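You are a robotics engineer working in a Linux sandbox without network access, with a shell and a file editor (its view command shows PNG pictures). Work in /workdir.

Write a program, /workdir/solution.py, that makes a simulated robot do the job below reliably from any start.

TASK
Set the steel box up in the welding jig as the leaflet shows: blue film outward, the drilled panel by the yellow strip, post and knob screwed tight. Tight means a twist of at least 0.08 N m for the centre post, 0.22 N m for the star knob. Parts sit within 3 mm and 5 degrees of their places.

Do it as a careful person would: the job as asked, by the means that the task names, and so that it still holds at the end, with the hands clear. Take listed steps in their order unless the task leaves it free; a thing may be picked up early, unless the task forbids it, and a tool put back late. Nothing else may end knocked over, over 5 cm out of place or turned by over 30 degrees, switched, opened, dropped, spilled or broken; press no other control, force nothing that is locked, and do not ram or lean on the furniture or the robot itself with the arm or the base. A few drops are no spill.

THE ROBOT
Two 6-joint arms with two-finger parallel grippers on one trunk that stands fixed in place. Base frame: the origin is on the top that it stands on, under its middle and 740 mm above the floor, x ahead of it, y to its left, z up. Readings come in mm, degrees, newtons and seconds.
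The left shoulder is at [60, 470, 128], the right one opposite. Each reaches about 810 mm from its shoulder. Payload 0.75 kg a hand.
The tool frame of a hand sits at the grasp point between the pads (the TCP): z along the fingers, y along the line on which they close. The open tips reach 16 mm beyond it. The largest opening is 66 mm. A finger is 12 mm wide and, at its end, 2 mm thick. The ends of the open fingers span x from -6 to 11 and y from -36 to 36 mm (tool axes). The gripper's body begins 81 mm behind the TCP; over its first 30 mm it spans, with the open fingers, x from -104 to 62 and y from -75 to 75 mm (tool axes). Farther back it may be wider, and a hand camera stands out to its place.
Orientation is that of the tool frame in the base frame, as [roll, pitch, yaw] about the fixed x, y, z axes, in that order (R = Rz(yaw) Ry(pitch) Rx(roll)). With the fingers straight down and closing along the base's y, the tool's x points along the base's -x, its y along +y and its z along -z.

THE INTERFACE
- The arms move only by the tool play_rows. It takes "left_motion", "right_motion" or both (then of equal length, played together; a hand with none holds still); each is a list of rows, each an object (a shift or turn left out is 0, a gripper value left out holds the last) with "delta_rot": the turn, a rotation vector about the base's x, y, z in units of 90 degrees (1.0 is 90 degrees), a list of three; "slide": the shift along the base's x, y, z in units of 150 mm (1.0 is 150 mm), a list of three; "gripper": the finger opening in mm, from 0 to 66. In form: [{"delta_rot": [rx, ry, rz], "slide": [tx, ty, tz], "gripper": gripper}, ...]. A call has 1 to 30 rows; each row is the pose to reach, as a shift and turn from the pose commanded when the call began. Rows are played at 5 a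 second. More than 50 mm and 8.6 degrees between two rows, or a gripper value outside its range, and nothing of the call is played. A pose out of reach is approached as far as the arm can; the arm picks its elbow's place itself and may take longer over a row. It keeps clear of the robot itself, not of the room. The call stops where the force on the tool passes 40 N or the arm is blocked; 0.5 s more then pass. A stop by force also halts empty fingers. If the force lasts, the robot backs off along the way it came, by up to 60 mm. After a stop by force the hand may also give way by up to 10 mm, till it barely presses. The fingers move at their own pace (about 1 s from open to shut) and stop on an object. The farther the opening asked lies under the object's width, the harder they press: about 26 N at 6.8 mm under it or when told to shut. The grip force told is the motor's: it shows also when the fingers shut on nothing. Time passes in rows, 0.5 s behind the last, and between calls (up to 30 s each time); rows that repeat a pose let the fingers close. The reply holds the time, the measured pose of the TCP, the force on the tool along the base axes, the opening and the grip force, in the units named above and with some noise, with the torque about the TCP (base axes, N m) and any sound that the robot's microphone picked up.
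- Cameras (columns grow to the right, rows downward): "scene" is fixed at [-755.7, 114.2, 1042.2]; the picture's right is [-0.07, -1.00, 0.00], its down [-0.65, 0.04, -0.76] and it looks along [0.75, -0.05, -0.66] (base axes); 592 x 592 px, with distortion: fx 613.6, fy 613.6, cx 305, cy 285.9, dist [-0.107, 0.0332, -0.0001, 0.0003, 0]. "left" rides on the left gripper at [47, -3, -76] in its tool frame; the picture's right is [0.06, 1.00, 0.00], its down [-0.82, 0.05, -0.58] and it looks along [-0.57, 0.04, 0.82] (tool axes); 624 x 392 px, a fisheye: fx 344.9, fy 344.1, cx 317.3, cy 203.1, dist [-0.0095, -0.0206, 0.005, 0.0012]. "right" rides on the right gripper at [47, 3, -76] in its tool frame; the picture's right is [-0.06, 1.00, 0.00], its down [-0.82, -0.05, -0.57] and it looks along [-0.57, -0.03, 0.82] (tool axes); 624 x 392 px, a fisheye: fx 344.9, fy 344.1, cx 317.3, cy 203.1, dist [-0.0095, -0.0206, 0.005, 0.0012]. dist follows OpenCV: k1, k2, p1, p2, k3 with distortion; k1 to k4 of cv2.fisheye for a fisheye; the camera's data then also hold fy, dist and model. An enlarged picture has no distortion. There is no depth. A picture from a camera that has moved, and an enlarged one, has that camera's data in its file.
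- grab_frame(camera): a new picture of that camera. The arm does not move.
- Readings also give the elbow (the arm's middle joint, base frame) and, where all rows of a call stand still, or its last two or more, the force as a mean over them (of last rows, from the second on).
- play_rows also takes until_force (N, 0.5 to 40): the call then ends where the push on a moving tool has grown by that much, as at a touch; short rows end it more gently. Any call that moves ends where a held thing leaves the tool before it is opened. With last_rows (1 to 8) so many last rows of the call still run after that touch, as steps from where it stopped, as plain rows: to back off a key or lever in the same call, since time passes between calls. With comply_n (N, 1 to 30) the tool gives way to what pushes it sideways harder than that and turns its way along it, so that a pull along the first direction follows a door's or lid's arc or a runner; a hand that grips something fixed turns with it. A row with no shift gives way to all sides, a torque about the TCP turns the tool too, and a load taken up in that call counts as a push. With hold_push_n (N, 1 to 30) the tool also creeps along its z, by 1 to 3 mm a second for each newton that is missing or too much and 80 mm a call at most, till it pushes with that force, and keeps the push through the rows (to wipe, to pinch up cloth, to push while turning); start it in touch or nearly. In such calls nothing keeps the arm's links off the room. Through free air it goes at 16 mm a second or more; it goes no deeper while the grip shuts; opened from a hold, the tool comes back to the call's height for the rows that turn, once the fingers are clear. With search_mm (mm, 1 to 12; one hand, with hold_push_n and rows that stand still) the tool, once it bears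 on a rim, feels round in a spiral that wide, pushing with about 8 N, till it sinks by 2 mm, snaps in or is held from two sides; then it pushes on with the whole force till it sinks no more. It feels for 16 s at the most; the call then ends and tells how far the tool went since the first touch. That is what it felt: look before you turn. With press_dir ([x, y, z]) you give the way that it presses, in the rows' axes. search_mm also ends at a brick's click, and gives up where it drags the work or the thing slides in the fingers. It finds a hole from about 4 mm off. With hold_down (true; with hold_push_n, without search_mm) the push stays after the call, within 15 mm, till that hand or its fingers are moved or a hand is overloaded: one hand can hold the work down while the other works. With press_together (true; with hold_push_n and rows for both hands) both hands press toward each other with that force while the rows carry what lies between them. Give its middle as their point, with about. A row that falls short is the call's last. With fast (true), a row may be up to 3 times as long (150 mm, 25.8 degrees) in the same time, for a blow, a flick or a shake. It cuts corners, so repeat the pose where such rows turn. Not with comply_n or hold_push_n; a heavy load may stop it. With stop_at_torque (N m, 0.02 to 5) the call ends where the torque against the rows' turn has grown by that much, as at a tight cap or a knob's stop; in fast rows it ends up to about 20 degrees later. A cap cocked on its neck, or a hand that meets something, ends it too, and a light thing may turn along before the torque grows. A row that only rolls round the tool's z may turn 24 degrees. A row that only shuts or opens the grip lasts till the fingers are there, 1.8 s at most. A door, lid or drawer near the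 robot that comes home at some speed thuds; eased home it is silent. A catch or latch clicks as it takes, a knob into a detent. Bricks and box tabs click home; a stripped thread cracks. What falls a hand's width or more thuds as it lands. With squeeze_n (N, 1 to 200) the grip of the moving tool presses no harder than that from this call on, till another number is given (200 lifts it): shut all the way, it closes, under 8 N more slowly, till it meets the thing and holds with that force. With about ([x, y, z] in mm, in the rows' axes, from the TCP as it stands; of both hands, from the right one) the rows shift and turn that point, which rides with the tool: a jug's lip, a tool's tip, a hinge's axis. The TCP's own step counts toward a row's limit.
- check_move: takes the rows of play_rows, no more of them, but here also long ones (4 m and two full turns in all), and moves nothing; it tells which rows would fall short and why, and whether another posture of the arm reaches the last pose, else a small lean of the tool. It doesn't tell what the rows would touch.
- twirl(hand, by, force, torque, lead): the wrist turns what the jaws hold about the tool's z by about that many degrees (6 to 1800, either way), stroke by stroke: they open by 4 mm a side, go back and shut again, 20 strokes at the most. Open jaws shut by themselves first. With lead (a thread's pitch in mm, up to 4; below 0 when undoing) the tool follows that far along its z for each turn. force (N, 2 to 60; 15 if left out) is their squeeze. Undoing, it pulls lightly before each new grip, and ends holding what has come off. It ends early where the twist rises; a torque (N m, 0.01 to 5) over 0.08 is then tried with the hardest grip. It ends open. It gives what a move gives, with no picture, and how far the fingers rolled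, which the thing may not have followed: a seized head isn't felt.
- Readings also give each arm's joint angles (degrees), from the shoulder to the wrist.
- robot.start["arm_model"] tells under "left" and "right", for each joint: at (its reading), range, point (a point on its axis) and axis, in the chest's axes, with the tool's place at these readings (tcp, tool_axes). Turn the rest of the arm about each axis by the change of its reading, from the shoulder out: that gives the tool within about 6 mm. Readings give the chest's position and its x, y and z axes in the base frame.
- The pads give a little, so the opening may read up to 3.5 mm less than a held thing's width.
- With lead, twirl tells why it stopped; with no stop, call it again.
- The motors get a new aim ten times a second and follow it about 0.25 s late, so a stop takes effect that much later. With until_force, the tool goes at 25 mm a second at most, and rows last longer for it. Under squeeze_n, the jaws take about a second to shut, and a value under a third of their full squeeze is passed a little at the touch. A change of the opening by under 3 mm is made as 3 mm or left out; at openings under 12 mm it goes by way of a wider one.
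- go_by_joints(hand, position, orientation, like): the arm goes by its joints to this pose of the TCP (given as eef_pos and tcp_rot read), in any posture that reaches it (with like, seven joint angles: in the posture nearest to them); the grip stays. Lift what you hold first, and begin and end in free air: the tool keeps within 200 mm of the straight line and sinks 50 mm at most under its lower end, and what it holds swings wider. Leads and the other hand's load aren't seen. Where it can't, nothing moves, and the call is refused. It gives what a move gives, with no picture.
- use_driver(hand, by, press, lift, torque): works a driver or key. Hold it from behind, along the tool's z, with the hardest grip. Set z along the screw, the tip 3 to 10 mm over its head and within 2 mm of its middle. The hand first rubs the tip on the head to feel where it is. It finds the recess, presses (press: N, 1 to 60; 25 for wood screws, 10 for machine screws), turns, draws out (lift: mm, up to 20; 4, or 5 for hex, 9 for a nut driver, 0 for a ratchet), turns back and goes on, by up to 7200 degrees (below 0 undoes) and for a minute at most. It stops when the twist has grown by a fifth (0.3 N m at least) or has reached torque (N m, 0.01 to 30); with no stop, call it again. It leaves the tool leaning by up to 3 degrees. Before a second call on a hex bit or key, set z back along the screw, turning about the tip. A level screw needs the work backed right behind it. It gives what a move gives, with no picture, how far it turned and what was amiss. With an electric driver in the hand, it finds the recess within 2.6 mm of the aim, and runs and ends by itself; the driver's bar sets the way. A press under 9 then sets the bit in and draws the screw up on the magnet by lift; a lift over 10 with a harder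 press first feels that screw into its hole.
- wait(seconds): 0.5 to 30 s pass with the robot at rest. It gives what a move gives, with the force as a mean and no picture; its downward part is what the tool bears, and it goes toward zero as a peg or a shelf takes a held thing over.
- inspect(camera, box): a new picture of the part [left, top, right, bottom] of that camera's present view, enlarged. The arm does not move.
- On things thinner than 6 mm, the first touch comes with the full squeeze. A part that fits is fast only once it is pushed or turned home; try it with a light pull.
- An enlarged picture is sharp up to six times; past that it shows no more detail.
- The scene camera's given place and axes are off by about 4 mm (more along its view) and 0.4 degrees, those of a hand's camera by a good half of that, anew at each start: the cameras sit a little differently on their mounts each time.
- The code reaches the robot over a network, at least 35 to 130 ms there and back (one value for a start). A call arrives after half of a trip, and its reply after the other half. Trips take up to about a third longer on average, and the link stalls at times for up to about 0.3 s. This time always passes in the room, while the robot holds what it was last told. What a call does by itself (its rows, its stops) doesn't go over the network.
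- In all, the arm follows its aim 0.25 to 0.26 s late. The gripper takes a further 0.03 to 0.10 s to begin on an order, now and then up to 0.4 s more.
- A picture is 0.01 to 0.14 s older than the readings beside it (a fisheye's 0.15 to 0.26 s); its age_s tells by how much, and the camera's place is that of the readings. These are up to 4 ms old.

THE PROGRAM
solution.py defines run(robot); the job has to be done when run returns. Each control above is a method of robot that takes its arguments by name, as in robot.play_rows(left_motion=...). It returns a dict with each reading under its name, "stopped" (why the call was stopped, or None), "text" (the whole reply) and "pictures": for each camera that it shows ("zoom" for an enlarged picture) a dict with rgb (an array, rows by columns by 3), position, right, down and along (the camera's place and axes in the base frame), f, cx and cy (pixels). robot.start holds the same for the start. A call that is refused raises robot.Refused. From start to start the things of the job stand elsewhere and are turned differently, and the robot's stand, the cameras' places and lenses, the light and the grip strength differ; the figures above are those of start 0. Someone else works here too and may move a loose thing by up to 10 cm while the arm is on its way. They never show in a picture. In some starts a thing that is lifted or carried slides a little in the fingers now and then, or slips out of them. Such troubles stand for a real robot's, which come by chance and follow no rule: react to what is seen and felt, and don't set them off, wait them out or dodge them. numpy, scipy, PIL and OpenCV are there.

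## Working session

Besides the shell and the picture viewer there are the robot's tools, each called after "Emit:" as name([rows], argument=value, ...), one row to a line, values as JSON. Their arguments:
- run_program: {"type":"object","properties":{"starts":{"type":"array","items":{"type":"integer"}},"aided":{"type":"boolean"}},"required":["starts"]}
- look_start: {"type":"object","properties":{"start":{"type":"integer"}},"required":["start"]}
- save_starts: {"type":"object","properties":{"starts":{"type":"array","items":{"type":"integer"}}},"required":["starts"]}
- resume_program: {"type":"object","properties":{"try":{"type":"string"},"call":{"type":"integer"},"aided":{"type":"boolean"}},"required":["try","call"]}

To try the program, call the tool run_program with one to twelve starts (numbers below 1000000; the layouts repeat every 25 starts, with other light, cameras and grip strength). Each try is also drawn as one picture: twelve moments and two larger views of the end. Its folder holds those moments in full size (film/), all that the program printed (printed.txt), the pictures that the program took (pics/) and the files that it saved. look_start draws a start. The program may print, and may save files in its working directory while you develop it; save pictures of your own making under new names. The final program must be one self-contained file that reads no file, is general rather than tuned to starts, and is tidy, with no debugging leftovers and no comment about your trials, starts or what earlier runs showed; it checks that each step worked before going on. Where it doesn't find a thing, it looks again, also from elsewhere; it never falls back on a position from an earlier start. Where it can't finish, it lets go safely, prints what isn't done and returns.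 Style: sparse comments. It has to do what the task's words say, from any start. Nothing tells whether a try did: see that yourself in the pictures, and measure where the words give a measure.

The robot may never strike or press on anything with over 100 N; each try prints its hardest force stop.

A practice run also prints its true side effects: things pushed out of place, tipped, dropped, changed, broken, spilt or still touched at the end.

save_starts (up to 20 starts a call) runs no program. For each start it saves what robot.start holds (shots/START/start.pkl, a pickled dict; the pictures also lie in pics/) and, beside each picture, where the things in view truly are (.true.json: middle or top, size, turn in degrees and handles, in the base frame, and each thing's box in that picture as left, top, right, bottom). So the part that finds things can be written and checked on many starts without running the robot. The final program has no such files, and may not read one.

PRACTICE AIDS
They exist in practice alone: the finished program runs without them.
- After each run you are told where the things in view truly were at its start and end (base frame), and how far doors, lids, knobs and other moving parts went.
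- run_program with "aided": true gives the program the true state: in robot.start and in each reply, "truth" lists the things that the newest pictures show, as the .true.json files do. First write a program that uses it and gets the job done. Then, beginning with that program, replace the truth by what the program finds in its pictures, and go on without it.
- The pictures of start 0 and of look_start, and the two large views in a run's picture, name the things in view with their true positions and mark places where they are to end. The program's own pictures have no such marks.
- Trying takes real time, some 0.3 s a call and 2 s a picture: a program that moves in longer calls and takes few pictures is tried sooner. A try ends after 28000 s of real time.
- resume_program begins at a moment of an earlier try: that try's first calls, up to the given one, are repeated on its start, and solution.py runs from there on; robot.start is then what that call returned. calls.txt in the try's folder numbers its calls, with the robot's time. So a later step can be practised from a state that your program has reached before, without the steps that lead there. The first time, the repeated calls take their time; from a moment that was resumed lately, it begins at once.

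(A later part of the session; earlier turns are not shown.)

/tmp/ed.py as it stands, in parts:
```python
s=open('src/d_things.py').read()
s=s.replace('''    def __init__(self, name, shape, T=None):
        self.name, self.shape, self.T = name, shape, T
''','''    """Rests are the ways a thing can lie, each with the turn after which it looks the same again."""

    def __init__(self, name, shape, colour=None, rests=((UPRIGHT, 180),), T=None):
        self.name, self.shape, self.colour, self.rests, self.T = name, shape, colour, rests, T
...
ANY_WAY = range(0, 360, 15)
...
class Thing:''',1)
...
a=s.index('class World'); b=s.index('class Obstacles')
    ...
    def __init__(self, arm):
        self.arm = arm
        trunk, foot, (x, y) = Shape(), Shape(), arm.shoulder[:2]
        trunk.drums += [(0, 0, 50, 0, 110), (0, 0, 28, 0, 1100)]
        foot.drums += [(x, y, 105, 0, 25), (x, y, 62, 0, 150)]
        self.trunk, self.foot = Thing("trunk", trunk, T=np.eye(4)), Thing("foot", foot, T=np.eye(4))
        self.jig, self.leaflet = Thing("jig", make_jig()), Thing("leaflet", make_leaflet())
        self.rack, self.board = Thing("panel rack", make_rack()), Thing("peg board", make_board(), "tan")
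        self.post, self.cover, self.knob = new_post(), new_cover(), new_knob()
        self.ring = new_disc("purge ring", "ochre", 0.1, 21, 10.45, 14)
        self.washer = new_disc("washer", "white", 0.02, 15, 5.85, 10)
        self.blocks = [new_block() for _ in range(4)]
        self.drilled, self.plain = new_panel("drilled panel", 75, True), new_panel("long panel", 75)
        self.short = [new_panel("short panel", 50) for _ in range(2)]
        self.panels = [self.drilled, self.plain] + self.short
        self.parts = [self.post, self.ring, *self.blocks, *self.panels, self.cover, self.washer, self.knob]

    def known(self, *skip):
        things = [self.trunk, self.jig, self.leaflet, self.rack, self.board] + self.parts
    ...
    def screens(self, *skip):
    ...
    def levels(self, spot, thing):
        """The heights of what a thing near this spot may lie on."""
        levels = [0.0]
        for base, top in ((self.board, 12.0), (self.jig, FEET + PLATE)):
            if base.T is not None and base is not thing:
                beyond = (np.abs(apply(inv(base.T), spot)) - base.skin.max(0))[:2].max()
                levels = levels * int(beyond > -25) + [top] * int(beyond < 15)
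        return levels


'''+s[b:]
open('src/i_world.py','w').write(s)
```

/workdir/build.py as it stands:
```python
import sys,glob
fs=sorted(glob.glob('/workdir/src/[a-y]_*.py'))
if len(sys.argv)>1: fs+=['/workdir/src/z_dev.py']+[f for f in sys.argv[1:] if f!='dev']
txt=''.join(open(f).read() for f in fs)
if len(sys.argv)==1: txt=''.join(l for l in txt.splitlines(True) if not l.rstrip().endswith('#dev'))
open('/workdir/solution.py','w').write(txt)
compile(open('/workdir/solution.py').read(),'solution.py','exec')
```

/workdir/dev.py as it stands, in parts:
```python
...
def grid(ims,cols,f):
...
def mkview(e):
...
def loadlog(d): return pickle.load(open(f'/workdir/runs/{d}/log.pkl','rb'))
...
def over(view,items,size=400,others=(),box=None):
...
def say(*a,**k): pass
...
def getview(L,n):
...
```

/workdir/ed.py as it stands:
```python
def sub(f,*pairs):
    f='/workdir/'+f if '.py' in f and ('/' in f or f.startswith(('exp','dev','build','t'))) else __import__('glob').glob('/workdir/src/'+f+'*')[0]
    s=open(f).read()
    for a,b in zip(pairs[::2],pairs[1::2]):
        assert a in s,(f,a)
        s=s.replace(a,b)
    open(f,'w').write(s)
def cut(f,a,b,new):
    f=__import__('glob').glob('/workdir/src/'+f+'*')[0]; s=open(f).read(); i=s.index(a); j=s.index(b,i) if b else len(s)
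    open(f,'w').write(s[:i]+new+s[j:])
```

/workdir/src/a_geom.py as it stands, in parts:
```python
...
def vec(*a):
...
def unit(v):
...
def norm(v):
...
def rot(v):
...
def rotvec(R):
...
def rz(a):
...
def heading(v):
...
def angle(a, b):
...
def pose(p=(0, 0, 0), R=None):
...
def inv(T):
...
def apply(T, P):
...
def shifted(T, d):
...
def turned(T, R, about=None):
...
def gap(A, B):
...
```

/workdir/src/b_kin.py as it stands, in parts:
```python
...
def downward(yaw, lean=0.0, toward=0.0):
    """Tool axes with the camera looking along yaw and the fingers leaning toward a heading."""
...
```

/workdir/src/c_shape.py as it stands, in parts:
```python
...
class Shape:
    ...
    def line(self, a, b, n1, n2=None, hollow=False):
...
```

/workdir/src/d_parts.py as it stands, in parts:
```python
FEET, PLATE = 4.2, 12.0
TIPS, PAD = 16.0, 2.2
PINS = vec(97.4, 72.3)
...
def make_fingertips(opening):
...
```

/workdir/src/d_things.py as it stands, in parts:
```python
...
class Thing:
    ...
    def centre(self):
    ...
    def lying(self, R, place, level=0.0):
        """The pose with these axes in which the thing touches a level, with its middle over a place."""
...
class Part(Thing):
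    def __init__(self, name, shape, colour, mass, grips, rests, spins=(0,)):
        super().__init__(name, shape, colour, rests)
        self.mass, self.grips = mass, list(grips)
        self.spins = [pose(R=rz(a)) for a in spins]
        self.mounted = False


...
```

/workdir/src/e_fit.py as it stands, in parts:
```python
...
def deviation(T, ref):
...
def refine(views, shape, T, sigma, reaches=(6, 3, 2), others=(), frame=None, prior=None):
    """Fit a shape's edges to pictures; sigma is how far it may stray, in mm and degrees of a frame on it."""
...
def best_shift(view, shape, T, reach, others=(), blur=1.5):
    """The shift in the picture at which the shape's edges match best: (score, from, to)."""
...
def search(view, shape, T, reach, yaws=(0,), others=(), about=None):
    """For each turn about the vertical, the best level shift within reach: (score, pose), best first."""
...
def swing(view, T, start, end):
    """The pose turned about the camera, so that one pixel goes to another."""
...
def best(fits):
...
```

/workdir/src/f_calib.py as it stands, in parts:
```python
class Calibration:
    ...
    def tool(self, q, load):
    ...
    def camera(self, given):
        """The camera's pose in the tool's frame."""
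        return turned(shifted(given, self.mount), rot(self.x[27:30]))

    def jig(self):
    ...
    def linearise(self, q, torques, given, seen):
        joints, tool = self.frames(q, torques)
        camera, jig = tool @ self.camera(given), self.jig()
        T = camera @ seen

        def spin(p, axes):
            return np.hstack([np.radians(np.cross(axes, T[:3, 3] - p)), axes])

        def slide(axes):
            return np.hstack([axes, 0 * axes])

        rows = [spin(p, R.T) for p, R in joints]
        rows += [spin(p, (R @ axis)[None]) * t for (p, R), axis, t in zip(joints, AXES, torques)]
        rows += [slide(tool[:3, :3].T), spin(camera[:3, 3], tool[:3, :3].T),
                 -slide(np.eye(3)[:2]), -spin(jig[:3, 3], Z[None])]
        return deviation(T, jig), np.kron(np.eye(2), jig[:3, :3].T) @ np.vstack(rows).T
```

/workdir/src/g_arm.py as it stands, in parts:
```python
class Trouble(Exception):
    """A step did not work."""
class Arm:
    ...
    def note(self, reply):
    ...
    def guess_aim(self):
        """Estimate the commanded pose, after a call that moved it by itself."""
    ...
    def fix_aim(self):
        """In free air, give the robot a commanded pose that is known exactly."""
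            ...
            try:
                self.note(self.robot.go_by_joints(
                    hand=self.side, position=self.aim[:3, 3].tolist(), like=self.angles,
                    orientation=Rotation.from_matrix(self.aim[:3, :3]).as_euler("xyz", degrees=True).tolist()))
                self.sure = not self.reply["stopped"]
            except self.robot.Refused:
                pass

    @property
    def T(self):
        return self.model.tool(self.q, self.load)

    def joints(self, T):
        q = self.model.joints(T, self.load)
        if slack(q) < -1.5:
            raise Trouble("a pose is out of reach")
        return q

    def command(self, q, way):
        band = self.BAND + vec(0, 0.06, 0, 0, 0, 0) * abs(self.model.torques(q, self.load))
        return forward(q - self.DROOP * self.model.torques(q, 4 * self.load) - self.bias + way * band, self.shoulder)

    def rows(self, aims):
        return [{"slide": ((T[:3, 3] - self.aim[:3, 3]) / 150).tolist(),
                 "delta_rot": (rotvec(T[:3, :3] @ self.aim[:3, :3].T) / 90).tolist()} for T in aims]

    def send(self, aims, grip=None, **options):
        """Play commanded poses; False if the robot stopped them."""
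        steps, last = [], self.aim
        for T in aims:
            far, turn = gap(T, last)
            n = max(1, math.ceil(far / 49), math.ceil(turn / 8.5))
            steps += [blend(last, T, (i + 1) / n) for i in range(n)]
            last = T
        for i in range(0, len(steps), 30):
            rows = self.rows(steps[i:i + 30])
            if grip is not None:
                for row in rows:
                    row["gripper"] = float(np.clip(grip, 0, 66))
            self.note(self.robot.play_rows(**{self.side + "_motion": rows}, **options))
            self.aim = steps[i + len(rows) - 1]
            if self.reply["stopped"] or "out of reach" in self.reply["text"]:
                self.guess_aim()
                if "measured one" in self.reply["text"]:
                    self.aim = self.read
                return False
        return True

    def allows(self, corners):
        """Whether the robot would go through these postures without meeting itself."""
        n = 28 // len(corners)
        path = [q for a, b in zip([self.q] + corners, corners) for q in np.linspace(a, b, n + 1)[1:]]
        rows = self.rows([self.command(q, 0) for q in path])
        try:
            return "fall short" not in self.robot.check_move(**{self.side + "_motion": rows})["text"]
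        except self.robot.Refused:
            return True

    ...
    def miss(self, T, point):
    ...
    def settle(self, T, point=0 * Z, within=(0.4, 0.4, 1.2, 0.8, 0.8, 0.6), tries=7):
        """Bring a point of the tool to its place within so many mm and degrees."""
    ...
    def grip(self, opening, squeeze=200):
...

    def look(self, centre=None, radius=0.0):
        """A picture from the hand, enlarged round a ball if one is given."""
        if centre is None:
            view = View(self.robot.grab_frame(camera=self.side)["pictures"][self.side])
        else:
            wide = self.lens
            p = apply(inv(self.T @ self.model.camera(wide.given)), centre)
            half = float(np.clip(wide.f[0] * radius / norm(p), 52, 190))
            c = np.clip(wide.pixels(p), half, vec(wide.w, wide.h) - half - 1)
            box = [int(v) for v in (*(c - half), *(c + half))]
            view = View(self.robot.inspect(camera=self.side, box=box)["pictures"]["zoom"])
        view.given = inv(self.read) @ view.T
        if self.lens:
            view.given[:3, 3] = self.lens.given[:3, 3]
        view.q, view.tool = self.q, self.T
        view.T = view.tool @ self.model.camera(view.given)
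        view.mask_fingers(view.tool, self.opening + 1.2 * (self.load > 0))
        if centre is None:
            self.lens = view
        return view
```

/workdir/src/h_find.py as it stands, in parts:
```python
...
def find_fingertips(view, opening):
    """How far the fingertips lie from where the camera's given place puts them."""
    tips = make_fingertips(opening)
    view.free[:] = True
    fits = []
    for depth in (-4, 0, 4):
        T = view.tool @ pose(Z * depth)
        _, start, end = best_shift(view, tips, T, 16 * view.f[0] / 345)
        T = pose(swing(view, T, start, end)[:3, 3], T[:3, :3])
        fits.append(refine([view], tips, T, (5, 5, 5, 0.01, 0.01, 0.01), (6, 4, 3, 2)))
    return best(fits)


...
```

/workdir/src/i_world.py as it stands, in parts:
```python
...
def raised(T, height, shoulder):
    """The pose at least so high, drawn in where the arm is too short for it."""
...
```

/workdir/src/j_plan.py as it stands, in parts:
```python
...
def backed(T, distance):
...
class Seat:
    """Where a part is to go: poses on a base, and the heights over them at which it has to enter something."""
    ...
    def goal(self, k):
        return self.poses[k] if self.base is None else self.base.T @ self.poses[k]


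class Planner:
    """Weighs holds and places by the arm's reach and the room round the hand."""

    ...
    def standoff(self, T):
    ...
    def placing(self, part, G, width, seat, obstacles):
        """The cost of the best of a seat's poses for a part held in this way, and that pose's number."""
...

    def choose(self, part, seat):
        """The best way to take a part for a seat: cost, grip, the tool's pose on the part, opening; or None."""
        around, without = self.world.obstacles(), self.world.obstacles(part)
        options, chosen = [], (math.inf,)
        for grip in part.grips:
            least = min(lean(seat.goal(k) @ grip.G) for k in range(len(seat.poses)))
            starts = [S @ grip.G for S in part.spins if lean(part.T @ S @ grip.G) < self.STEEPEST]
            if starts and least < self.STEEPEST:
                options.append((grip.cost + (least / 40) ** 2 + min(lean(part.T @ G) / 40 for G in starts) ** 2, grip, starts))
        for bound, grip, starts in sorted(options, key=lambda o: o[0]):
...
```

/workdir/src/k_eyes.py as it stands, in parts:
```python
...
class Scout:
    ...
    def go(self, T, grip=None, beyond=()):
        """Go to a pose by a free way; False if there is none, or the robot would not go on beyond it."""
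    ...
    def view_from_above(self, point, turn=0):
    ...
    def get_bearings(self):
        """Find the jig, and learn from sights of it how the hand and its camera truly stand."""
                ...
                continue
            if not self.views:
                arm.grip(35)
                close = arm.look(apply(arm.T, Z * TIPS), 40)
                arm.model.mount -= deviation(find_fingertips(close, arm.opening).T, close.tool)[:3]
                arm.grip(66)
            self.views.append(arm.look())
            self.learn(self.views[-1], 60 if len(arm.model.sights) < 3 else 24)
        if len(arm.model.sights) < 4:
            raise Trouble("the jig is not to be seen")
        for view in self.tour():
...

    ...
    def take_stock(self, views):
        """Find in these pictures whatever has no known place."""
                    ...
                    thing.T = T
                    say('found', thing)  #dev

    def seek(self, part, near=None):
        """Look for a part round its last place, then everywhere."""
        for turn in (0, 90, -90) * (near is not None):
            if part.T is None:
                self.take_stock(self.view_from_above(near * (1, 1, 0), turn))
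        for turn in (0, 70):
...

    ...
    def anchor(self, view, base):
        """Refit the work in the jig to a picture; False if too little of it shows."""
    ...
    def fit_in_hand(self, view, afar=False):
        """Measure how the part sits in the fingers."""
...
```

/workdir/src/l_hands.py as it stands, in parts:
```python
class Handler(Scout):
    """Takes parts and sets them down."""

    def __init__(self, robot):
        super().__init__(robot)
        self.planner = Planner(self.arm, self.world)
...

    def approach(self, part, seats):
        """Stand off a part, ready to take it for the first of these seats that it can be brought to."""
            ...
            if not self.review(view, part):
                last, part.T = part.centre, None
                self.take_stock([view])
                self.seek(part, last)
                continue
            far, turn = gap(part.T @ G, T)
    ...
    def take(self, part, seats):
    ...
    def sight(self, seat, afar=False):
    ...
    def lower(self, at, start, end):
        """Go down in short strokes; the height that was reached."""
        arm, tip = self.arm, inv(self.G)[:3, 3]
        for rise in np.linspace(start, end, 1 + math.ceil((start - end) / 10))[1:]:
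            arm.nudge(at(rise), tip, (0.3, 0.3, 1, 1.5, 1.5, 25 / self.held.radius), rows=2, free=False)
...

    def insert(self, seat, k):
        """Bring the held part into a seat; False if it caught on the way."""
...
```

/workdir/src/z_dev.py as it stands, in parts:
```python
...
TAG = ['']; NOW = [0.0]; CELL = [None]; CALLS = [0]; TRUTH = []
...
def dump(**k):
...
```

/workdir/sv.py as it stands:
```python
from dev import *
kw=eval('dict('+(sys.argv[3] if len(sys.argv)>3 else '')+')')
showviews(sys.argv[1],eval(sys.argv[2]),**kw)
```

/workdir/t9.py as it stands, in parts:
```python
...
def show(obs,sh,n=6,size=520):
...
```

View /tmp/a.png

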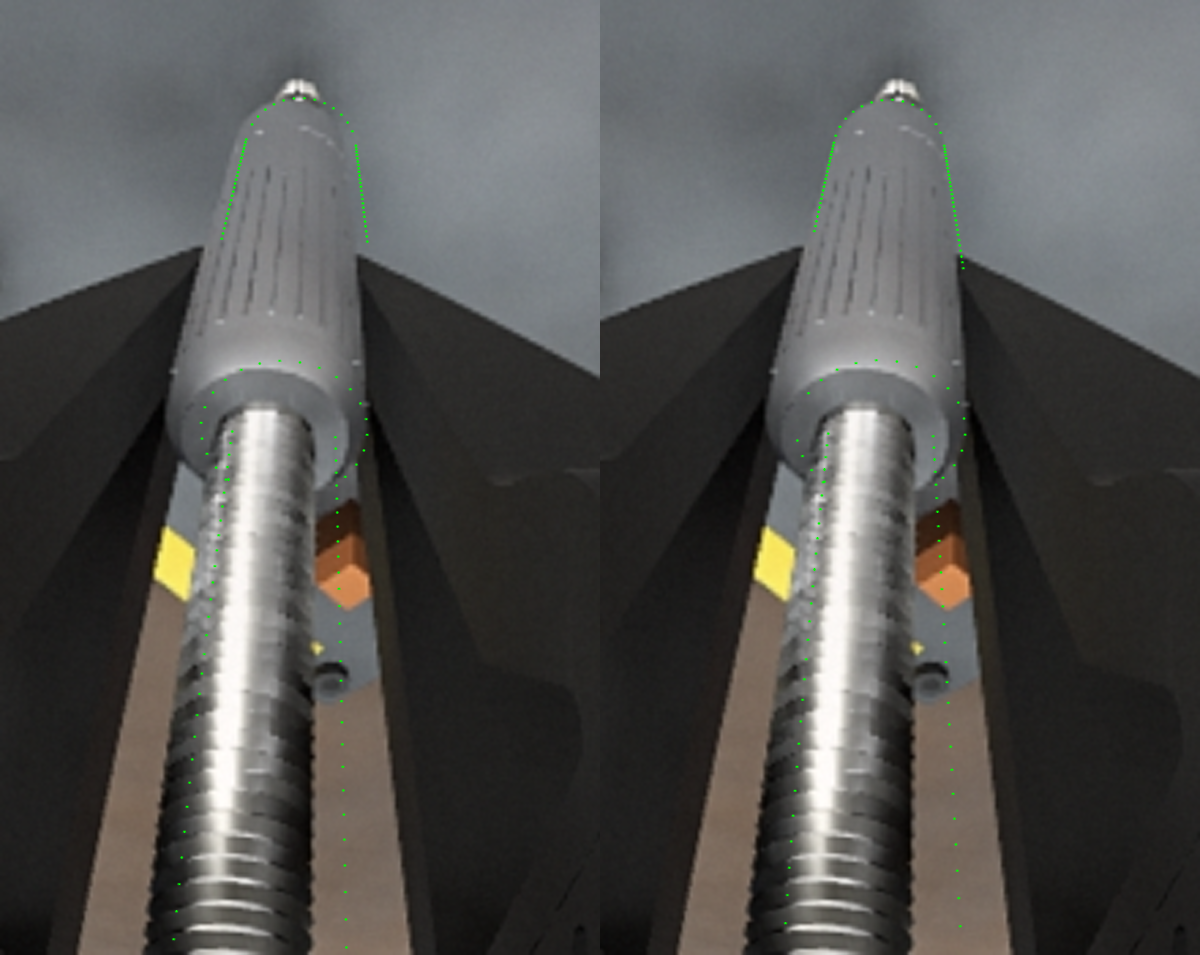

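```bash
cd /workdir && cat > t24.py <<'E'
from dev import *
ims=[]
for d in ('023_start0','023_start1'):
    L=loadlog(d); print(L['mount'],L['x'][24:30])
    for n in (1,18,19 if d[-1]=='0' else 20):
        v=getview(L,n); e=v.e; op=e['opening']+1.2*(e['load']>0); print(n,op,v.given[:3,3]); v.free[:]=True
        ims.append(over(v,[(make_fingertips(op),v.tool)],430,box=(200,100,220,160) if n>1 else None))
grid(ims,3,'/tmp/a.png')
E
python3 t24.py
```

```text
[-2.86  4.01  5.33] [ 5.76  1.76 -8.57 -0.14 -0.13 -0.1 ]
1 35.0 [ 46.42  -3.74 -75.54]
18 32.0 [ 46.42  -3.74 -75.54]
19 16.0 [ 46.42  -3.74 -75.54]
[ 1.76 -1.16 -0.47] [ 1.49  0.59 -0.91  0.3  -0.13 -0.03]
1 35.0 [ 46.33  -2.67 -75.71]
18 31.9 [ 46.33  -2.67 -75.71]
20 15.799999999999999 [ 46.33  -2.67 -75.71]
```

View /tmp/a.png

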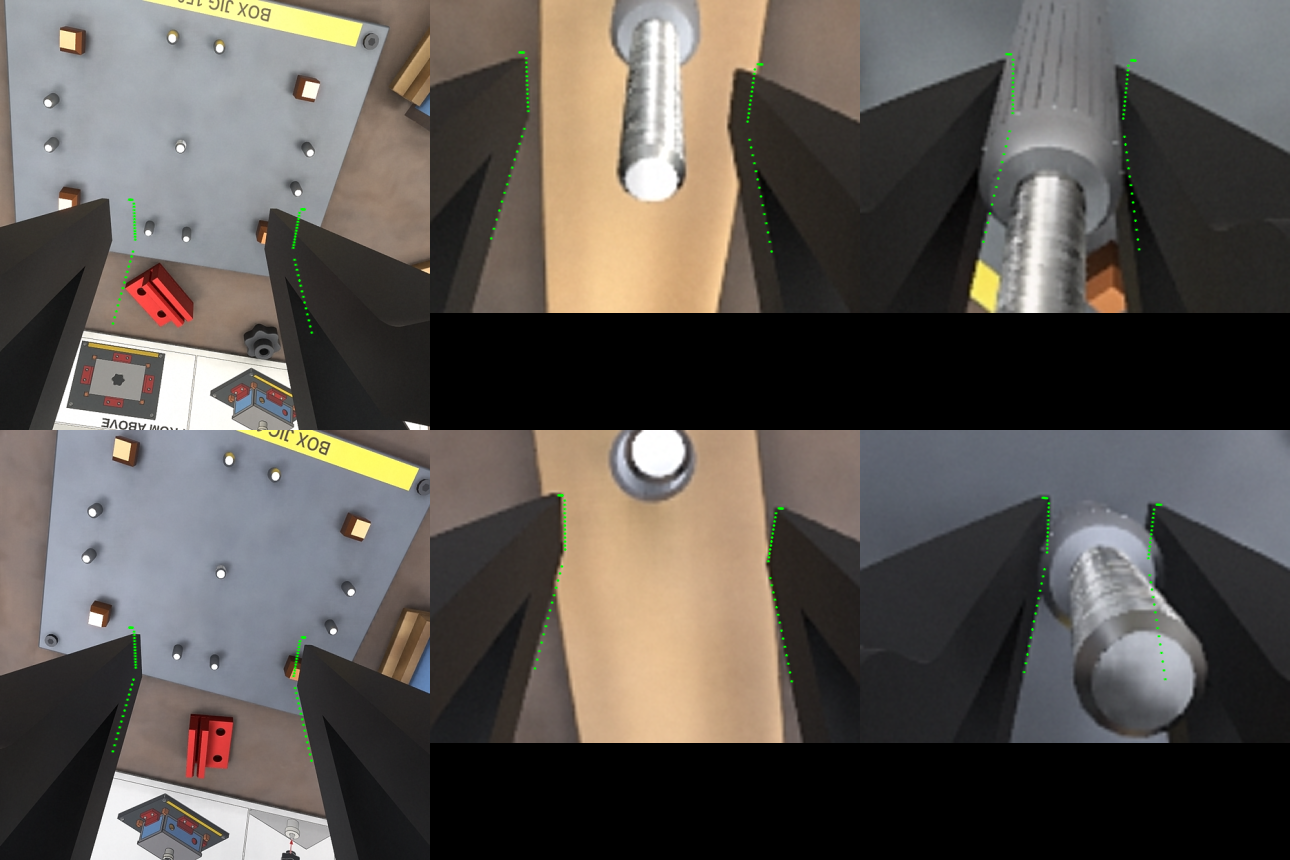

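```bash
cd /workdir && cat > t25.py <<'E'
from dev import *
import time
def ff(view, opening, rng):
    tips = make_fingertips(opening)
    view.free[:] = True; view.tensors={}
    fits = []
    for depth in (-6, -2, 2, 6):
        T = view.tool @ pose(Z * depth)
        _, start, end = best_shift(view, tips, T, rng * view.f[0] / 345, blur=2.7)
        T = pose(swing(view, T, start, end)[:3, 3], T[:3, :3])
        fits.append(refine([view], tips, T, (5, 5, 5, 0.01, 0.01, 0.01), (6, 4, 3, 2)))
    return fits
for d in sorted(os.listdir('runs')):
    if not os.path.exists(f'runs/{d}/log.pkl'): continue
    L=loadlog(d)
    es=[e for e in L['log'] if e['kind']=='view' and not e['fisheye'] and e.get('tool') is not None and e['tag']=='calib']
    if not es: continue
    es[0].setdefault('load',0); v=mkview(es[0]); t=time.time(); fs=ff(v,v.opening,34); f=best(fs)
    print(d,v.rgb.shape,round(v.f[0]),L.get('mount'),-deviation(f.T,v.tool)[:3],[round(f.share,2) for f in fs],round(time.time()-t,1))
E
python3 t25.py
```

```text
Traceback (most recent call last):
  File "/workdir/t25.py", line 16, in <module>
    es=[e for e in L['log'] if e['kind']=='view' and not e['fisheye'] and e.get('tool') is not None and e['tag']=='calib']
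                   ~^^^^^^^
TypeError: list indices must be integers or slices, not str
```

```bash
cd /workdir && sed -i "s/    L=loadlog(d)$/    L=loadlog(d)\n    if not isinstance(L,dict) or 'log' not in L: continue/" t25.py && python3 t25.py
```

```text
007_start0 (624, 624, 3) 675 [ 1.73  5.31 -3.3 ] [ 1.73  5.31 -3.29] [1.0, 1.0, 1.0, 1.0] 0.1
007_start1 (624, 624, 3) 672 [ 1.64 -1.74 -0.5 ] [ 1.63 -1.74 -0.51] [1.0, 1.0, 1.0, 1.0] 0.1
007_start4 (624, 624, 3) 675 [-0.53  1.27 -0.76] [-0.53  1.27 -0.76] [1.0, 1.0, 1.0, 1.0] 0.1
010_start0 (624, 624, 3) 675 [ 1.68  5.17 -3.26] [ 1.68  5.17 -3.26] [0.69, 1.0, 1.0, 1.0] 0.1
010_start1 (624, 624, 3) 672 [ 1.57 -1.81 -0.54] [ 1.57 -1.81 -0.54] [0.98, 0.98, 0.98, 0.98] 0.1
010_start10 (624, 624, 3) 679 [-0.04 -1.03 -1.36] [-0.04 -1.03 -1.36] [1.0, 1.0, 1.0, 1.0] 0.1
010_start16 (624, 624, 3) 675 [-2.92  0.46  0.48] [-2.92  0.46  0.48] [1.0, 1.0, 1.0, 1.0] 0.1
020_start0 (624, 624, 3) 676 [ 1.57  4.95 -2.89] [ 1.57  4.95 -2.88] [1.0, 1.0, 1.0, 1.0] 0.1
020_start1 (624, 624, 3) 678 [ 1.6  -2.12 -0.08] [ 1.59 -2.12 -0.07] [0.91, 0.91, 0.91, 0.55] 0.1
020_start16 (624, 624, 3) 678 [-2.86  0.45  0.5 ] [-2.86  0.45  0.5 ] [1.0, 1.0, 1.0, 0.53] 0.1
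021_start0 (624, 624, 3) 675 [0. 0. 0.] [ 1.85  5.34 -3.12] [1.0, 1.0, 1.0, 1.0] 0.1
021_start1 (624, 624, 3) 675 [0. 0. 0.] [ 1.24 -1.54 -0.76] [0.98, 0.98, 0.98, 0.58] 0.1
022_start0 (624, 624, 3) 675 [ 1.73  5.08 -3.26] [ 1.73  5.08 -3.26] [1.0, 1.0, 1.0, 1.0] 0.1
023_start0 (624, 624, 3) 675 [-2.86  4.01  5.33] [ 1.63  5.79 -3.49] [1.0, 1.0, 1.0, 1.0] 0.1
023_start1 (624, 624, 3) 675 [ 1.76 -1.16 -0.47] [ 1.75 -1.16 -0.46] [1.0, 1.0, 1.0, 1.0] 0.1
```

```bash
cd /workdir && python3 - <<'E'
from ed import *
sub('h_find','for depth in (-4, 0, 4):\n        T = view.tool @ pose(Z * depth)\n        _, start, end = best_shift(view, tips, T, 16 * view.f[0] / 345)','for depth in (-6, -2, 2, 6):\n        T = view.tool @ pose(Z * depth)\n        _, start, end = best_shift(view, tips, T, view.f[0] / 10, blur=2.7)')
sub('f_calib','return turned(shifted(given, self.mount), rot(self.x[27:30]))','return turned(shifted(given, self.mount), rot(self.x[27:30]), Z * TIPS)','spin(camera[:3, 3], tool[:3, :3].T)','spin(apply(tool, Z * TIPS), tool[:3, :3].T)',
 '        camera, jig = tool @ self.camera(given), self.jig()\n        T = camera @ seen\n','        T, jig = tool @ self.camera(given) @ seen, self.jig()\n')
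E
python3 - <<'E'
from dev import *
L=loadlog('023_start1')
for e in L['log']:
    if e['kind']=='move' and e['t']>150: print(e['t'],' | '.join(l for l in e['text'].splitlines() if not l.startswith(('right','chest','left_elbow'))))
E
cat runs/023_start1/calls.txt | tail -12 | cut -c1-250; ls runs/023_start1 runs/023_start1/film
```

```text
199.0 t: 199.0 | left_eef_pos: [313.9, 316.1, 76.2] | left_tcp_rot: [179.6, -1.9, 28.2] | left_force: [2.3, -1.0, -0.3] | left_mean force: [1.51, -1.44, -0.12] | left_moment: [0.04, 0.04, 0.02] | left_opening: 66.0 | left_grip_force: 0.0 | left_joint angles: [32.2, -4.5, 0.0, 125.9, -1.8, 57.3, -118.7] | fingers rolled: 393.0 | strokes: 5
264.7 t: 264.7 | left_eef_pos: [313.5, 317.2, 72.7] | left_tcp_rot: [178.5, 0.1, 95.7] | left_force: [-1.3, 0.9, -0.1] | left_mean force: [-1.38, 1.15, -0.51] | left_moment: [-0.02, -0.05, -0.04] | left_opening: 24.7 | left_grip_force: 0.1 | left_joint angles: [31.7, -4.2, 0.0, 126.2, -1.0, 56.8, -52.1] | fingers rolled: 653.0 | strokes: 8 | stopped: the twist at the wrist rose to the torque asked for
320.4 t: 320.4 | left_eef_pos: [318.2, 316.0, 78.0] | left_tcp_rot: [179.9, 2.2, 152.1] | left_force: [1.0, -0.5, 0.0] | left_mean force: [0.31, -0.49, -0.21] | left_moment: [0.02, 0.05, -0.02] | left_opening: 65.5 | left_grip_force: 0.1 | left_joint angles: [30.9, -4.5, 0.0, 125.5, -0.2, 56.8, 3.1] | fingers rolled: 184.0 | strokes: 5 | stopped: the twist at the wrist rose to the torque asked for
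322.3 t: 322.3 | left_eef_pos: [316.8, 317.0, 136.6] | left_tcp_rot: [179.9, 1.6, 152.2] | left_force: [-0.2, -0.6, -2.9] | left_moment: [0.02, -0.08, 0.02] | left_opening: 65.5 | left_grip_force: 0.1 | left_joint angles: [30.9, -9.4, 0.0, 118.4, -0.2, 69.5, 3.1] | left joints allow a turn about the tool's z of: [170.0, -170.0]
94 122.4 s play_rows
95 123.8 s play_rows
96 125.0 s play_rows
97 126.3 s play_rows
98 127.5 s play_rows
99 199.0 s twirl
100 199.1 s grab_frame
101 264.7 s twirl
102 264.7 s grab_frame
103 320.4 s twirl
104 320.4 s grab_frame
105 322.3 s play_rows
runs/023_start1:
calls.txt
film
film.png
log.pkl
pics
printed.txt
say.txt
solution.py

runs/023_start1/film:
00_0s.png
01_8s.png
02_23s.png
03_31s.png
04_46s.png
05_74s.png
06_86s.png
07_99s.png
08_112s.png
09_122s.png
10_265s.png
11_322s.png
```

```bash
cd /workdir && cat runs/023_start1/printed.txt | cut -c1-300; python3 sv.py 023_start1 "[24,25,26,27]" "plain=True,size=624,cols=2"
```

```text
56 v17 lost []
110 v22 insert True
110 v23 rise [-0.1 -0.0 4.3]
116 v24 released 0.94 [-0.1 -0.2 5.5] 0.18
199 v24 twirl t: 199.0 | left_eef_pos: [313.9, 316.1, 76.2] | left_tcp_rot: [179.6, -1.9, 28.2] | left_force: [2.3, -1.0, -0.3] | left_mean force: [1.51, -1.44, -0.12] | left_moment: [0.04, 0.04, 0.02] | left_opening: 66.0 | left_grip_force: 0.0 | fingers rolled: 393.0 | strokes: 5
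199 v25 after -9.63 0.70 [-1.5 0.4 8.0] 1.15
265 v25 twirl t: 264.7 | left_eef_pos: [313.5, 317.2, 72.7] | left_tcp_rot: [178.5, 0.1, 95.7] | left_force: [-1.3, 0.9, -0.1] | left_mean force: [-1.38, 1.15, -0.51] | left_moment: [-0.02, -0.05, -0.04] | left_opening: 24.7 | left_grip_force: 0.1 | fingers rolled: 653.0 | strokes: 8 | stopped: the 
265 v26 after -3.46 0.70 [-1.6 -2.2 8.9] 1.98
320 v26 twirl t: 320.4 | left_eef_pos: [318.2, 316.0, 78.0] | left_tcp_rot: [179.9, 2.2, 152.1] | left_force: [1.0, -0.5, 0.0] | left_mean force: [0.31, -0.49, -0.21] | left_moment: [0.02, 0.05, -0.02] | left_opening: 65.5 | left_grip_force: 0.1 | fingers rolled: 184.0 | strokes: 5 | stopped: the tw
320 v27 after 5.17 0.76 [0.0 -0.5 12.5] 0.22
```

View /tmp/a.png

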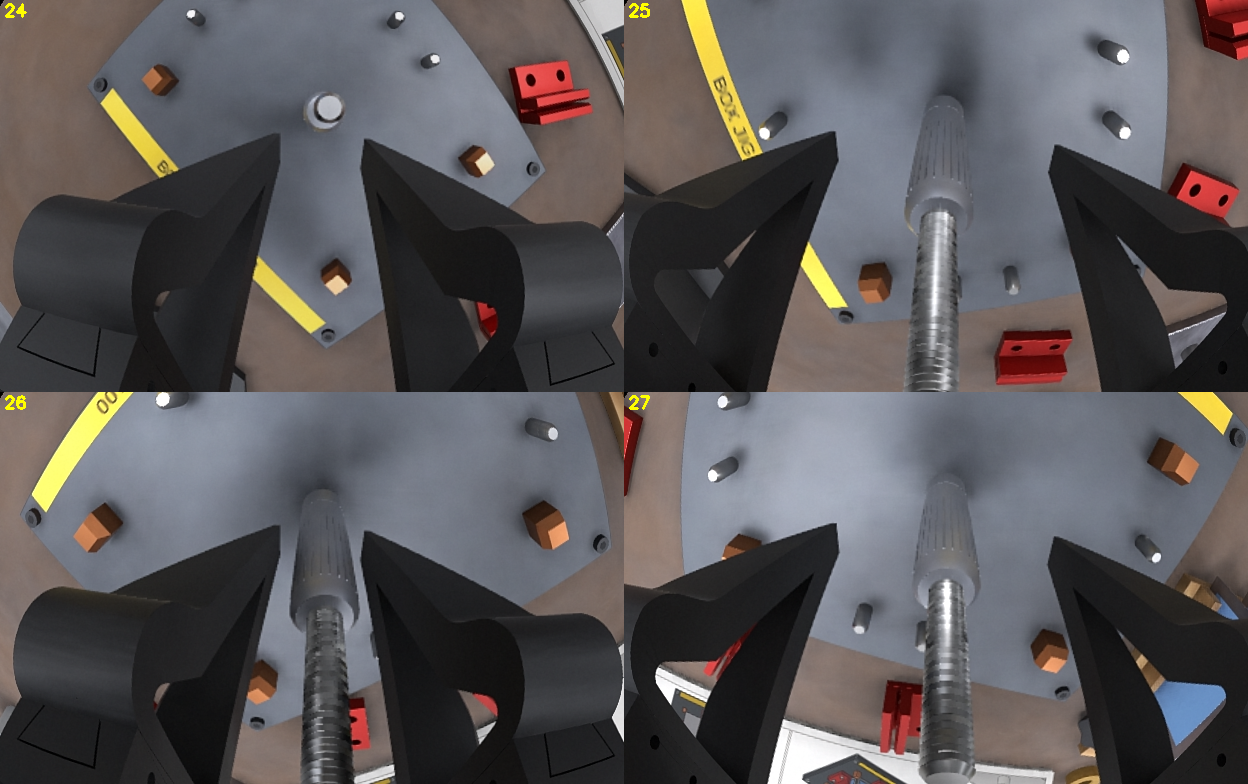

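```bash
cd /workdir && cp -r src backups/02
python3 - <<'E'
import json,glob,collections
c=collections.Counter()
for f in glob.glob('/workdir/shots/*/pics/*scene.true.json')+glob.glob('/workdir/shots/*/*scene.true.json'):
    d=json.load(open(f))
    d=d if isinstance(d,list) else d.get('things',d)
    for t in d: c[t['name']]+=1
print(c); print(d[0]); print([t for t in d if 'knob' in t['name'] or 'post' in t['name']])
E
```

```text
Counter({'slotted block': 80, 'short side panel': 40, 'drilled side panel': 20, 'long side panel': 20, 'purge ring': 20, 'top cover': 20, 'thrust washer': 20, 'centre post': 20, 'star knob': 20, 'panel rack': 20, 'peg board': 17, 'leaflet': 7})
{'name': 'slotted block', 'centre': [187.0, 156.0, 14.0], 'size': [56.0, 41.0, 28.0], 'yaw': 118.0, 'tilt': 0, 'foot_top_z': [0.0, 28.0], 'box': [349, 369, 387, 399]}
[{'name': 'centre post', 'centre': [696.0, 479.0, 70.0], 'size': [16.0, 16.0, 116.0], 'yaw': -139.0, 'tilt': 0, 'foot_top_z': [12.0, 129.0], 'box': [248, 140, 257, 182]}, {'name': 'star knob', 'centre': [538.0, 365.0, 15.0], 'size': [40.0, 36.0, 24.0], 'yaw': 174.0, 'tilt': 54, 'foot_top_z': [-13.0, 43.0], 'box': [280, 222, 298, 240]}]
```

```bash
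cd /workdir && python3 - <<'E'
from ed import *
cut('g_arm','    def rows(self, aims):','    def send(','''    def rows(self, aims):
        rows, last = [], 0 * Z
        for T in aims:
            turn = rotvec(T[:3, :3] @ self.aim[:3, :3].T)
            last = min(turn, turn - 360 * unit(turn), key=lambda r: norm(r - last))
            rows.append({"slide": ((T[:3, 3] - self.aim[:3, 3]) / 150).tolist(), "delta_rot": (last / 90).tolist()})
        return rows

''')
sub('g_arm','''            return "fall short" not in self.robot.check_move(**{self.side + "_motion": rows})["text"]
''','''            text = self.robot.check_move(**{self.side + "_motion": rows})["text"]
            if "fall short" in text: say('CHECK', text[:300], *corners)  #dev
            return "fall short" not in text
''','''    def look(self, centre''','''    def twirl(self, by, torque):
        """Turn what stands between the fingers; True if it came up tight."""
        self.note(self.robot.twirl(hand=self.side, by=by, force=15, torque=torque, lead=1.25))
        self.guess_aim()
        return "rose to the torque" in self.reply["text"]

    def look(self, centre''')
sub('k_eyes','''            if not self.views:
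                arm.grip(35)
                close = arm.look(apply(arm.T, Z * TIPS), 40)
                arm.model.mount -= deviation(find_fingertips(close, arm.opening).T, close.tool)[:3]
                arm.grip(66)
''','''            if not arm.model.mount.any():
                arm.grip(35)
                close = arm.look(apply(arm.T, Z * TIPS), 40)
                tips = find_fingertips(close, arm.opening)
                arm.model.mount -= deviation(tips.T, close.tool)[:3] * (tips.share > 0.8)
                arm.grip(66)
''','''        if len(arm.model.sights) < 4:
            raise Trouble("the jig is not to be seen")''','''        if len(arm.model.sights) < 4 or not arm.model.mount.any():
            raise Trouble("the hand's camera does not show the jig and the fingers well enough")''',
'''                    say('found', thing)  #dev
''','''                    say('found', thing)  #dev
        w.ground += [t.centre[:2] for t in w.known()]
''')
sub('i_world','''        self.parts = [self.post, self.ring, *self.blocks, *self.panels, self.cover, self.washer, self.knob]
''','''        self.parts = [self.post, self.ring, *self.blocks, *self.panels, self.cover, self.washer, self.knob]
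        self.ground = [arm.shoulder[:2]]
''','''        return levels


class Obstacles''','''        return levels

    def bare_spots(self, part):
        """Handy places between things that were seen on the table, those with the most room first."""
        table, obstacles = cv2.convexHull(np.float32(self.ground)), self.obstacles(part)
        spots = []
        for distance in range(300, 481, 30):
            for bearing in range(-64, 41, 4):
                spot = self.arm.shoulder * (1, 1, 0) + rz(bearing) @ X * distance
                room = obstacles.distance(vec(*spot[:2], 15, part.radius)[None], table=False, limit=110)
                if room > 15 and cv2.pointPolygonTest(table, (float(spot[0]), float(spot[1])), True) > 0:
                    spots.append((abs(distance - 390) / 5 + max(0, -45 - bearing) - room, spot))
        spots = [spot for _, spot in sorted(spots, key=lambda s: s[0])]
        return spots[:1] + [spot for spot in spots if norm(spot - spots[0]) > 80][:1]


class Obstacles''')
sub('j_plan','''    def choose(self, part, seat):''','''    def stopovers(self, part, most=180.0):
        """Seats on the bare table where a part can be taken anew, tilted by so much at most; the most upright first."""
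        spots = [] if part in self.world.panels else self.world.bare_spots(part)
        for R in sorted((R for R, _ in part.rests), key=lambda R: -R[2, 2]):
            tilt = angle(R[:, 2], Z)
            # A tilted part is laid crosswise to the arm, which can then lean over it from either end.
            poses = [part.lying(rz(a) @ R, spot) for spot in spots for a in ANY_WAY
                     if abs(unit(spot - self.arm.shoulder)[:2] @ (rz(a) @ R)[:2, 2]) < 0.55]
            if poses and tilt < min(most, 100):
                yield Seat(None, poses)

    def choose(self, part, seat):''')
cut('l_hands','    def insert(self, seat, k):',None,'''    def enter(self, seat, k, gate):
        """Thread the held part through a gate, feeling about for it if it catches."""
        arm, part = self.arm, self.held
        within = (0.4, 0.4, 1.2, 0.8, 0.8, min(0.8, 25 / part.radius))
        for aside in self.PROBES:
            def at(rise):
                return seat.over(k, rise, aside) @ self.G

            if gap(arm.T, at(gate + 3))[0] > 8:
                arm.line(at(gate + 5), 9)
            arm.settle(at(gate + 3), self.tip, within)
            self.sight(seat)
            arm.settle(at(gate + 3), self.tip, within)
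            say('at gate', gate, aside, arm.miss(at(gate + 3), self.tip))  #dev
            height = self.lower(at, gate + 3, max(gate - 6, -1.5))
            if height < max(gate - 3, 1.5):
                return at, height
            arm.line(shifted(arm.T, Z * 6))
        raise Trouble("the %s does not go in" % part.name)

    def insert(self, seat, k):
        """Bring the held part into a seat."""
        arm, part = self.arm, self.held

        def at(rise, aside=0.0):
            return seat.over(k, rise, (0, aside)) @ self.G

        if not self.go(at(seat.hover, seat.bulge), beyond=[at(0)]):
            self.planner.barred.append(at(0))
            raise Trouble("there is no way to the place of the %s" % part.name)
        arm.fix_aim()
        self.sight(seat, part in self.world.panels)
        if seat.bulge:
            arm.settle(at(74, seat.bulge), self.tip, (0.8, 0.8, 2, 1, 1, 1))
            arm.line(at(seat.gates[0] + 5, seat.bulge), 7)
        way, height = at, seat.hover
        for gate in seat.gates:
            way, height = self.enter(seat, k, gate)
        if height > 30 or not seat.gates:
            arm.line(way(9), 9)
            height = 9.0
        if height > 0.5:
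            height = self.lower(way, height, -1.5 if seat.base else -3)
        self.sight(seat)
        far, turn = gap(arm.T @ inv(self.G), seat.goal(k))
        say('landed', round(height, 1), deviation(arm.T @ inv(self.G), seat.goal(k)))  #dev
        if far > (3 if seat.base else 6) or turn > (3.5 if seat.base else 8):
            raise Trouble("the %s does not go home" % part.name)

    def release(self):
        arm, part = self.arm, self.held
        part.T = arm.T @ inv(self.G)
        arm.grip(min(66, self.width + 8))
        self.held, arm.load = None, 0.0
        T = part.T @ self.G
        arm.line(backed(T, 20), 7)
        arm.line(self.planner.standoff(T))

    def holds(self):
        return self.arm.grip(0) > self.width - 4.5 and (self.width > 6 or self.fit_in_hand(self.arm.look()))

    def recover(self):
        """After a mishap, get the hand clear and find out what became of the part in it."""
        arm, part = self.arm, self.held
        if part and not self.holds():
            self.held, arm.load = None, 0.0
            part.T, part.last = None, apply(arm.T, Z * TIPS)
        if self.held:
            rise = np.clip(self.world.jig.T[2, 3] + 150 - arm.T[2, 3], 0, 30)
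            arm.line(raised(arm.T, arm.T[2, 3] + rise, arm.shoulder), 7)
        elif arm.T[2, 3] < 170:
            arm.line(backed(arm.T, 20), 7)
            arm.line(raised(arm.T, arm.T[2, 3] + 30, arm.shoulder))
''')
sub('l_hands','''    """Takes parts and sets them down."""
''','''    """Takes parts and sets them down."""

    PROBES = ((0, 0), (0, 0), (0, 0.9), (0, -0.9), (1.2, 0), (-1.2, 0))
''','''    def approach(self, part, seats):''','''    @property
    def tip(self):
        """The foot of the held part in the tool's frame."""
        return inv(self.G)[:3, 3]

    def approach(self, part, seats):''','''        arm, tip = self.arm, inv(self.G)[:3, 3]
''','''        arm, tip = self.arm, self.tip
''','''                last, part.T = part.centre, None
                self.take_stock([view])
                self.seek(part, last)
''','''                part.last, part.T = part.centre, None
                self.take_stock([view])
''')
sub('k_eyes','''    def seek(self, part, near=None):''','''    def seek(self, part):''','''(0, 90, -90) * (near is not None)''','''(0, 90, -90) * (part.last is not None)''','near * (1, 1, 0)','part.last * (1, 1, 0)')
sub('d_things','self.mounted = False','self.mounted, self.last = False, None')
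sub('j_plan','''        return self.poses[k] if self.base is None else self.base.T @ self.poses[k]
''','''        return self.poses[k] if self.base is None else self.base.T @ self.poses[k]

    def over(self, k, rise, aside=(0, 0)):
        return shifted(self.goal(k) @ pose((*aside, 0)), Z * rise)
''')
open('/workdir/src/m_job.py','w').write('''

def spun(height, step=15):
    return [pose(Z * height, rz(a)) for a in range(0, 360, step)]


def block_pose(side):
    """Side 0 faces away from the yellow strip, side 2 lies along it."""
    R = rz(90 * side)
    return pose(R @ vec(0, PINS[1 - side % 2] - 9.65, PLATE), R)


def panel_pose(side):
    return block_pose(side) @ pose((0, -11.55, 5.5))


class Job(Handler):
    """The steps of the leaflet."""

    def check(self, part, base, place, loose=True):
        """Look at a part that should sit at a place on a base; its pose on the base, or None if it does not show."""
        for turn in (None, 60, -60):
            views = [self.arm.look()] if turn is None else self.view_from_above(apply(base.T, place[:3, 3]), turn)
            for view in views:
                self.anchor(view, base)
                T, others = base.T @ place, self.screens(part)
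                starts = [shifted(T, Z * rise) for rise in ((0,) if loose else (0, 3))]
                if part is self.world.knob:
                    starts = [U for S in starts for _, U in search(view, part.shape, S, 0.5, range(0, 60, 5), others)[:1]]
                sigma = (2, 2, 2, 2, 2, 2) if loose else (0.4, 0.4, 4, 0.3, 0.3, 5)
                fit = best(refine([view], part.shape, S, sigma, (6, 4, 3, 2), others, pose(apply(S, part.middle))) for S in starts)
                say('check', part.name, round(fit.share, 2), fit.count, deviation(fit.T, T))  #dev
                if fit.share > 0.6:
                    part.T = fit.T
                    return inv(base.T) @ fit.T
        part.last, part.T = apply(base.T, place[:3, 3]), None
        return None

    def mount(self, part, seat):
        """Get a part into a seat, by way of the table if need be; the number of the pose that it took."""
        planner, misses, trouble = self.planner, 0, None
        planner.barred = []
        TAG[0] = part.name  #dev

        def targets(most=180.0):
            if misses < 2 or part in self.world.panels:
                yield seat
            yield from planner.stopovers(part, most)

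        for _ in range(12):
            try:
                if not self.held:
                    misses = 0
                    self.take(part, lambda: targets(angle(part.T[:3, 2], Z) + 10))
                obstacles = self.world.obstacles(part)
                options = ((*planner.placing(part, self.G, self.width, t, obstacles), t) for t in targets())
                _, k, target = next((o for o in options if o[0] < math.inf), (0, 0, None))
                if target is None:
                    raise Trouble("the %s cannot be set down as it is held" % part.name)
                self.insert(target, k)
                self.release()
                if target is seat:
                    T = self.check(part, seat.base, seat.poses[k])
                    if T is not None and norm(T[:3, 3] - seat.poses[k][:3, 3]) < 2.8 and angle(T[:3, 2], Z) < 4:
                        part.mounted = True
                        say('MOUNTED', part.name, loud=True)  #dev
                        return k
                    trouble = Trouble("the %s does not stay in its place" % part.name)
                    say('TROUBLE', trouble, loud=True)  #dev
            except Trouble as mishap:
                say('TROUBLE', mishap, loud=True)  #dev
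                trouble, misses = mishap, misses + 1
                self.recover()
        raise trouble or Trouble("the %s cannot be brought to its place" % part.name)

    def screw(self, part, base, level, hold, width, torque):
        """Turn a part down its thread till it is tight and sits on its level."""
        arm, tight = self.arm, 0
        for _ in range(10):
            T = pose(apply(part.T, Z * hold), downward(heading(part.centre - arm.shoulder)))
            T = T @ pose(X * np.clip(arm.model.x[24], -1, 2))
            if not self.go(backed(T, 55), min(66, width + 24), [T]):
                raise Trouble("there is no way to the %s" % part.name)
            arm.fix_aim()
            arm.settle(backed(T, 20), within=(0.8, 0.8, 1.5, 1, 1, 2))
            arm.line(T, 7)
            arm.settle(T, within=(0.6, 0.6, 1.5, 1, 1, 2))
            say('before twirl', truth(self, part))  #dev
            came_up = arm.twirl(720, torque)
            say('twirl', came_up, arm.reply.get('fingers rolled'), arm.reply.get('strokes'), arm.opening, arm.miss(T, 0 * Z)[:5])  #dev
            arm.grip(min(66, width + 24))
            arm.line(shifted(arm.T, Z * (T[2, 3] + 55 - arm.T[2, 3])), 9)
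            seen = self.check(part, base, pose(Z * level), False)
            say('after twirl', truth(self, part))  #dev
            if seen is None:
                raise Trouble("the %s came off its thread" % part.name)
            tight = tight + 1 if came_up and seen[2, 3] < level + 2 else 0
            if tight == 2:
                say('TIGHT', part.name, loud=True)  #dev
                return
        raise Trouble("the %s does not come up tight" % part.name)

    def assemble(self):
        w = self.world
        TAG[0] = 'calib'  #dev
        self.get_bearings()
        self.take_stock(self.views)
        say('lost', [p.name for p in w.parts if p.T is None], loud=True)  #dev
        self.mount(w.post, Seat(w.jig, spun(PLATE + 4), (7,)))
        self.screw(w.post, w.jig, PLATE, 63, 16, 0.18)
        self.mount(w.ring, Seat(w.jig, spun(PLATE), (117, 72)))
        free = [block_pose(side) for side in range(4)]
        for block in sorted(w.blocks, key=lambda b: 0 if b.T is None else heading(b.centre - self.arm.shoulder)):
            free.pop(self.mount(block, Seat(w.jig, free, (15.6,))))
        self.mount(w.drilled, Seat(w.jig, [panel_pose(2)], (22.5,)))
        self.mount(w.plain, Seat(w.jig, [panel_pose(0)], (22.5,)))
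        free = [panel_pose(1), panel_pose(3)]
        for panel in w.short:
            free.pop(self.mount(panel, Seat(w.jig, free, (22.5,), bulge=3.5)))
        self.mount(w.cover, Seat(w.jig, spun(PLATE + 69.5, 180), (41, 6)))
        self.mount(w.washer, Seat(w.cover, spun(30), (17,)))
        self.mount(w.knob, Seat(w.cover, spun(44.3), (3,), plumb=True))
        self.screw(w.knob, w.cover, 40, 27, 40, 0.38)


def run(robot):
    job = Job(robot)
    try:
        job.assemble()
    except Trouble as trouble:
        print("Not finished:", trouble)
    except Exception: traceback.print_exc(file=sys.stdout)  #dev
    dump()  #dev
''')
open('/workdir/src/z_dev.py','a').write('''_gf = None
def truth(c, part):
    r = c.robot.grab_frame(camera='left') if 'truth' in c.robot.start else {}
    return str([(t['centre'], t['yaw'], t['tilt']) for t in r.get('truth', []) if t['name'].split()[-1] == part.name.split()[-1]])
''')
open('/workdir/dev.py','a').write("TAG=['']\n")
E
python3 build.py dev && python3 -c "import dev" && python3 -c "
import pickle;d=pickle.load(open('/workdir/shots/0/start.pkl','rb'));print(d.keys())"
```

```text
dict_keys(['stopped', 'text', 't', 'left_eef_pos', 'left_tcp_rot', 'left_force', 'left_moment', 'left_opening', 'left_grip_force', 'left_joint angles', 'left_elbow', 'right_eef_pos', 'right_tcp_rot', 'right_force', 'right_moment', 'right_opening', 'right_grip_force', 'right_joint angles', 'right_elbow', 'chest position', 'chest axes', 'pictures', 'arm_model'])
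```

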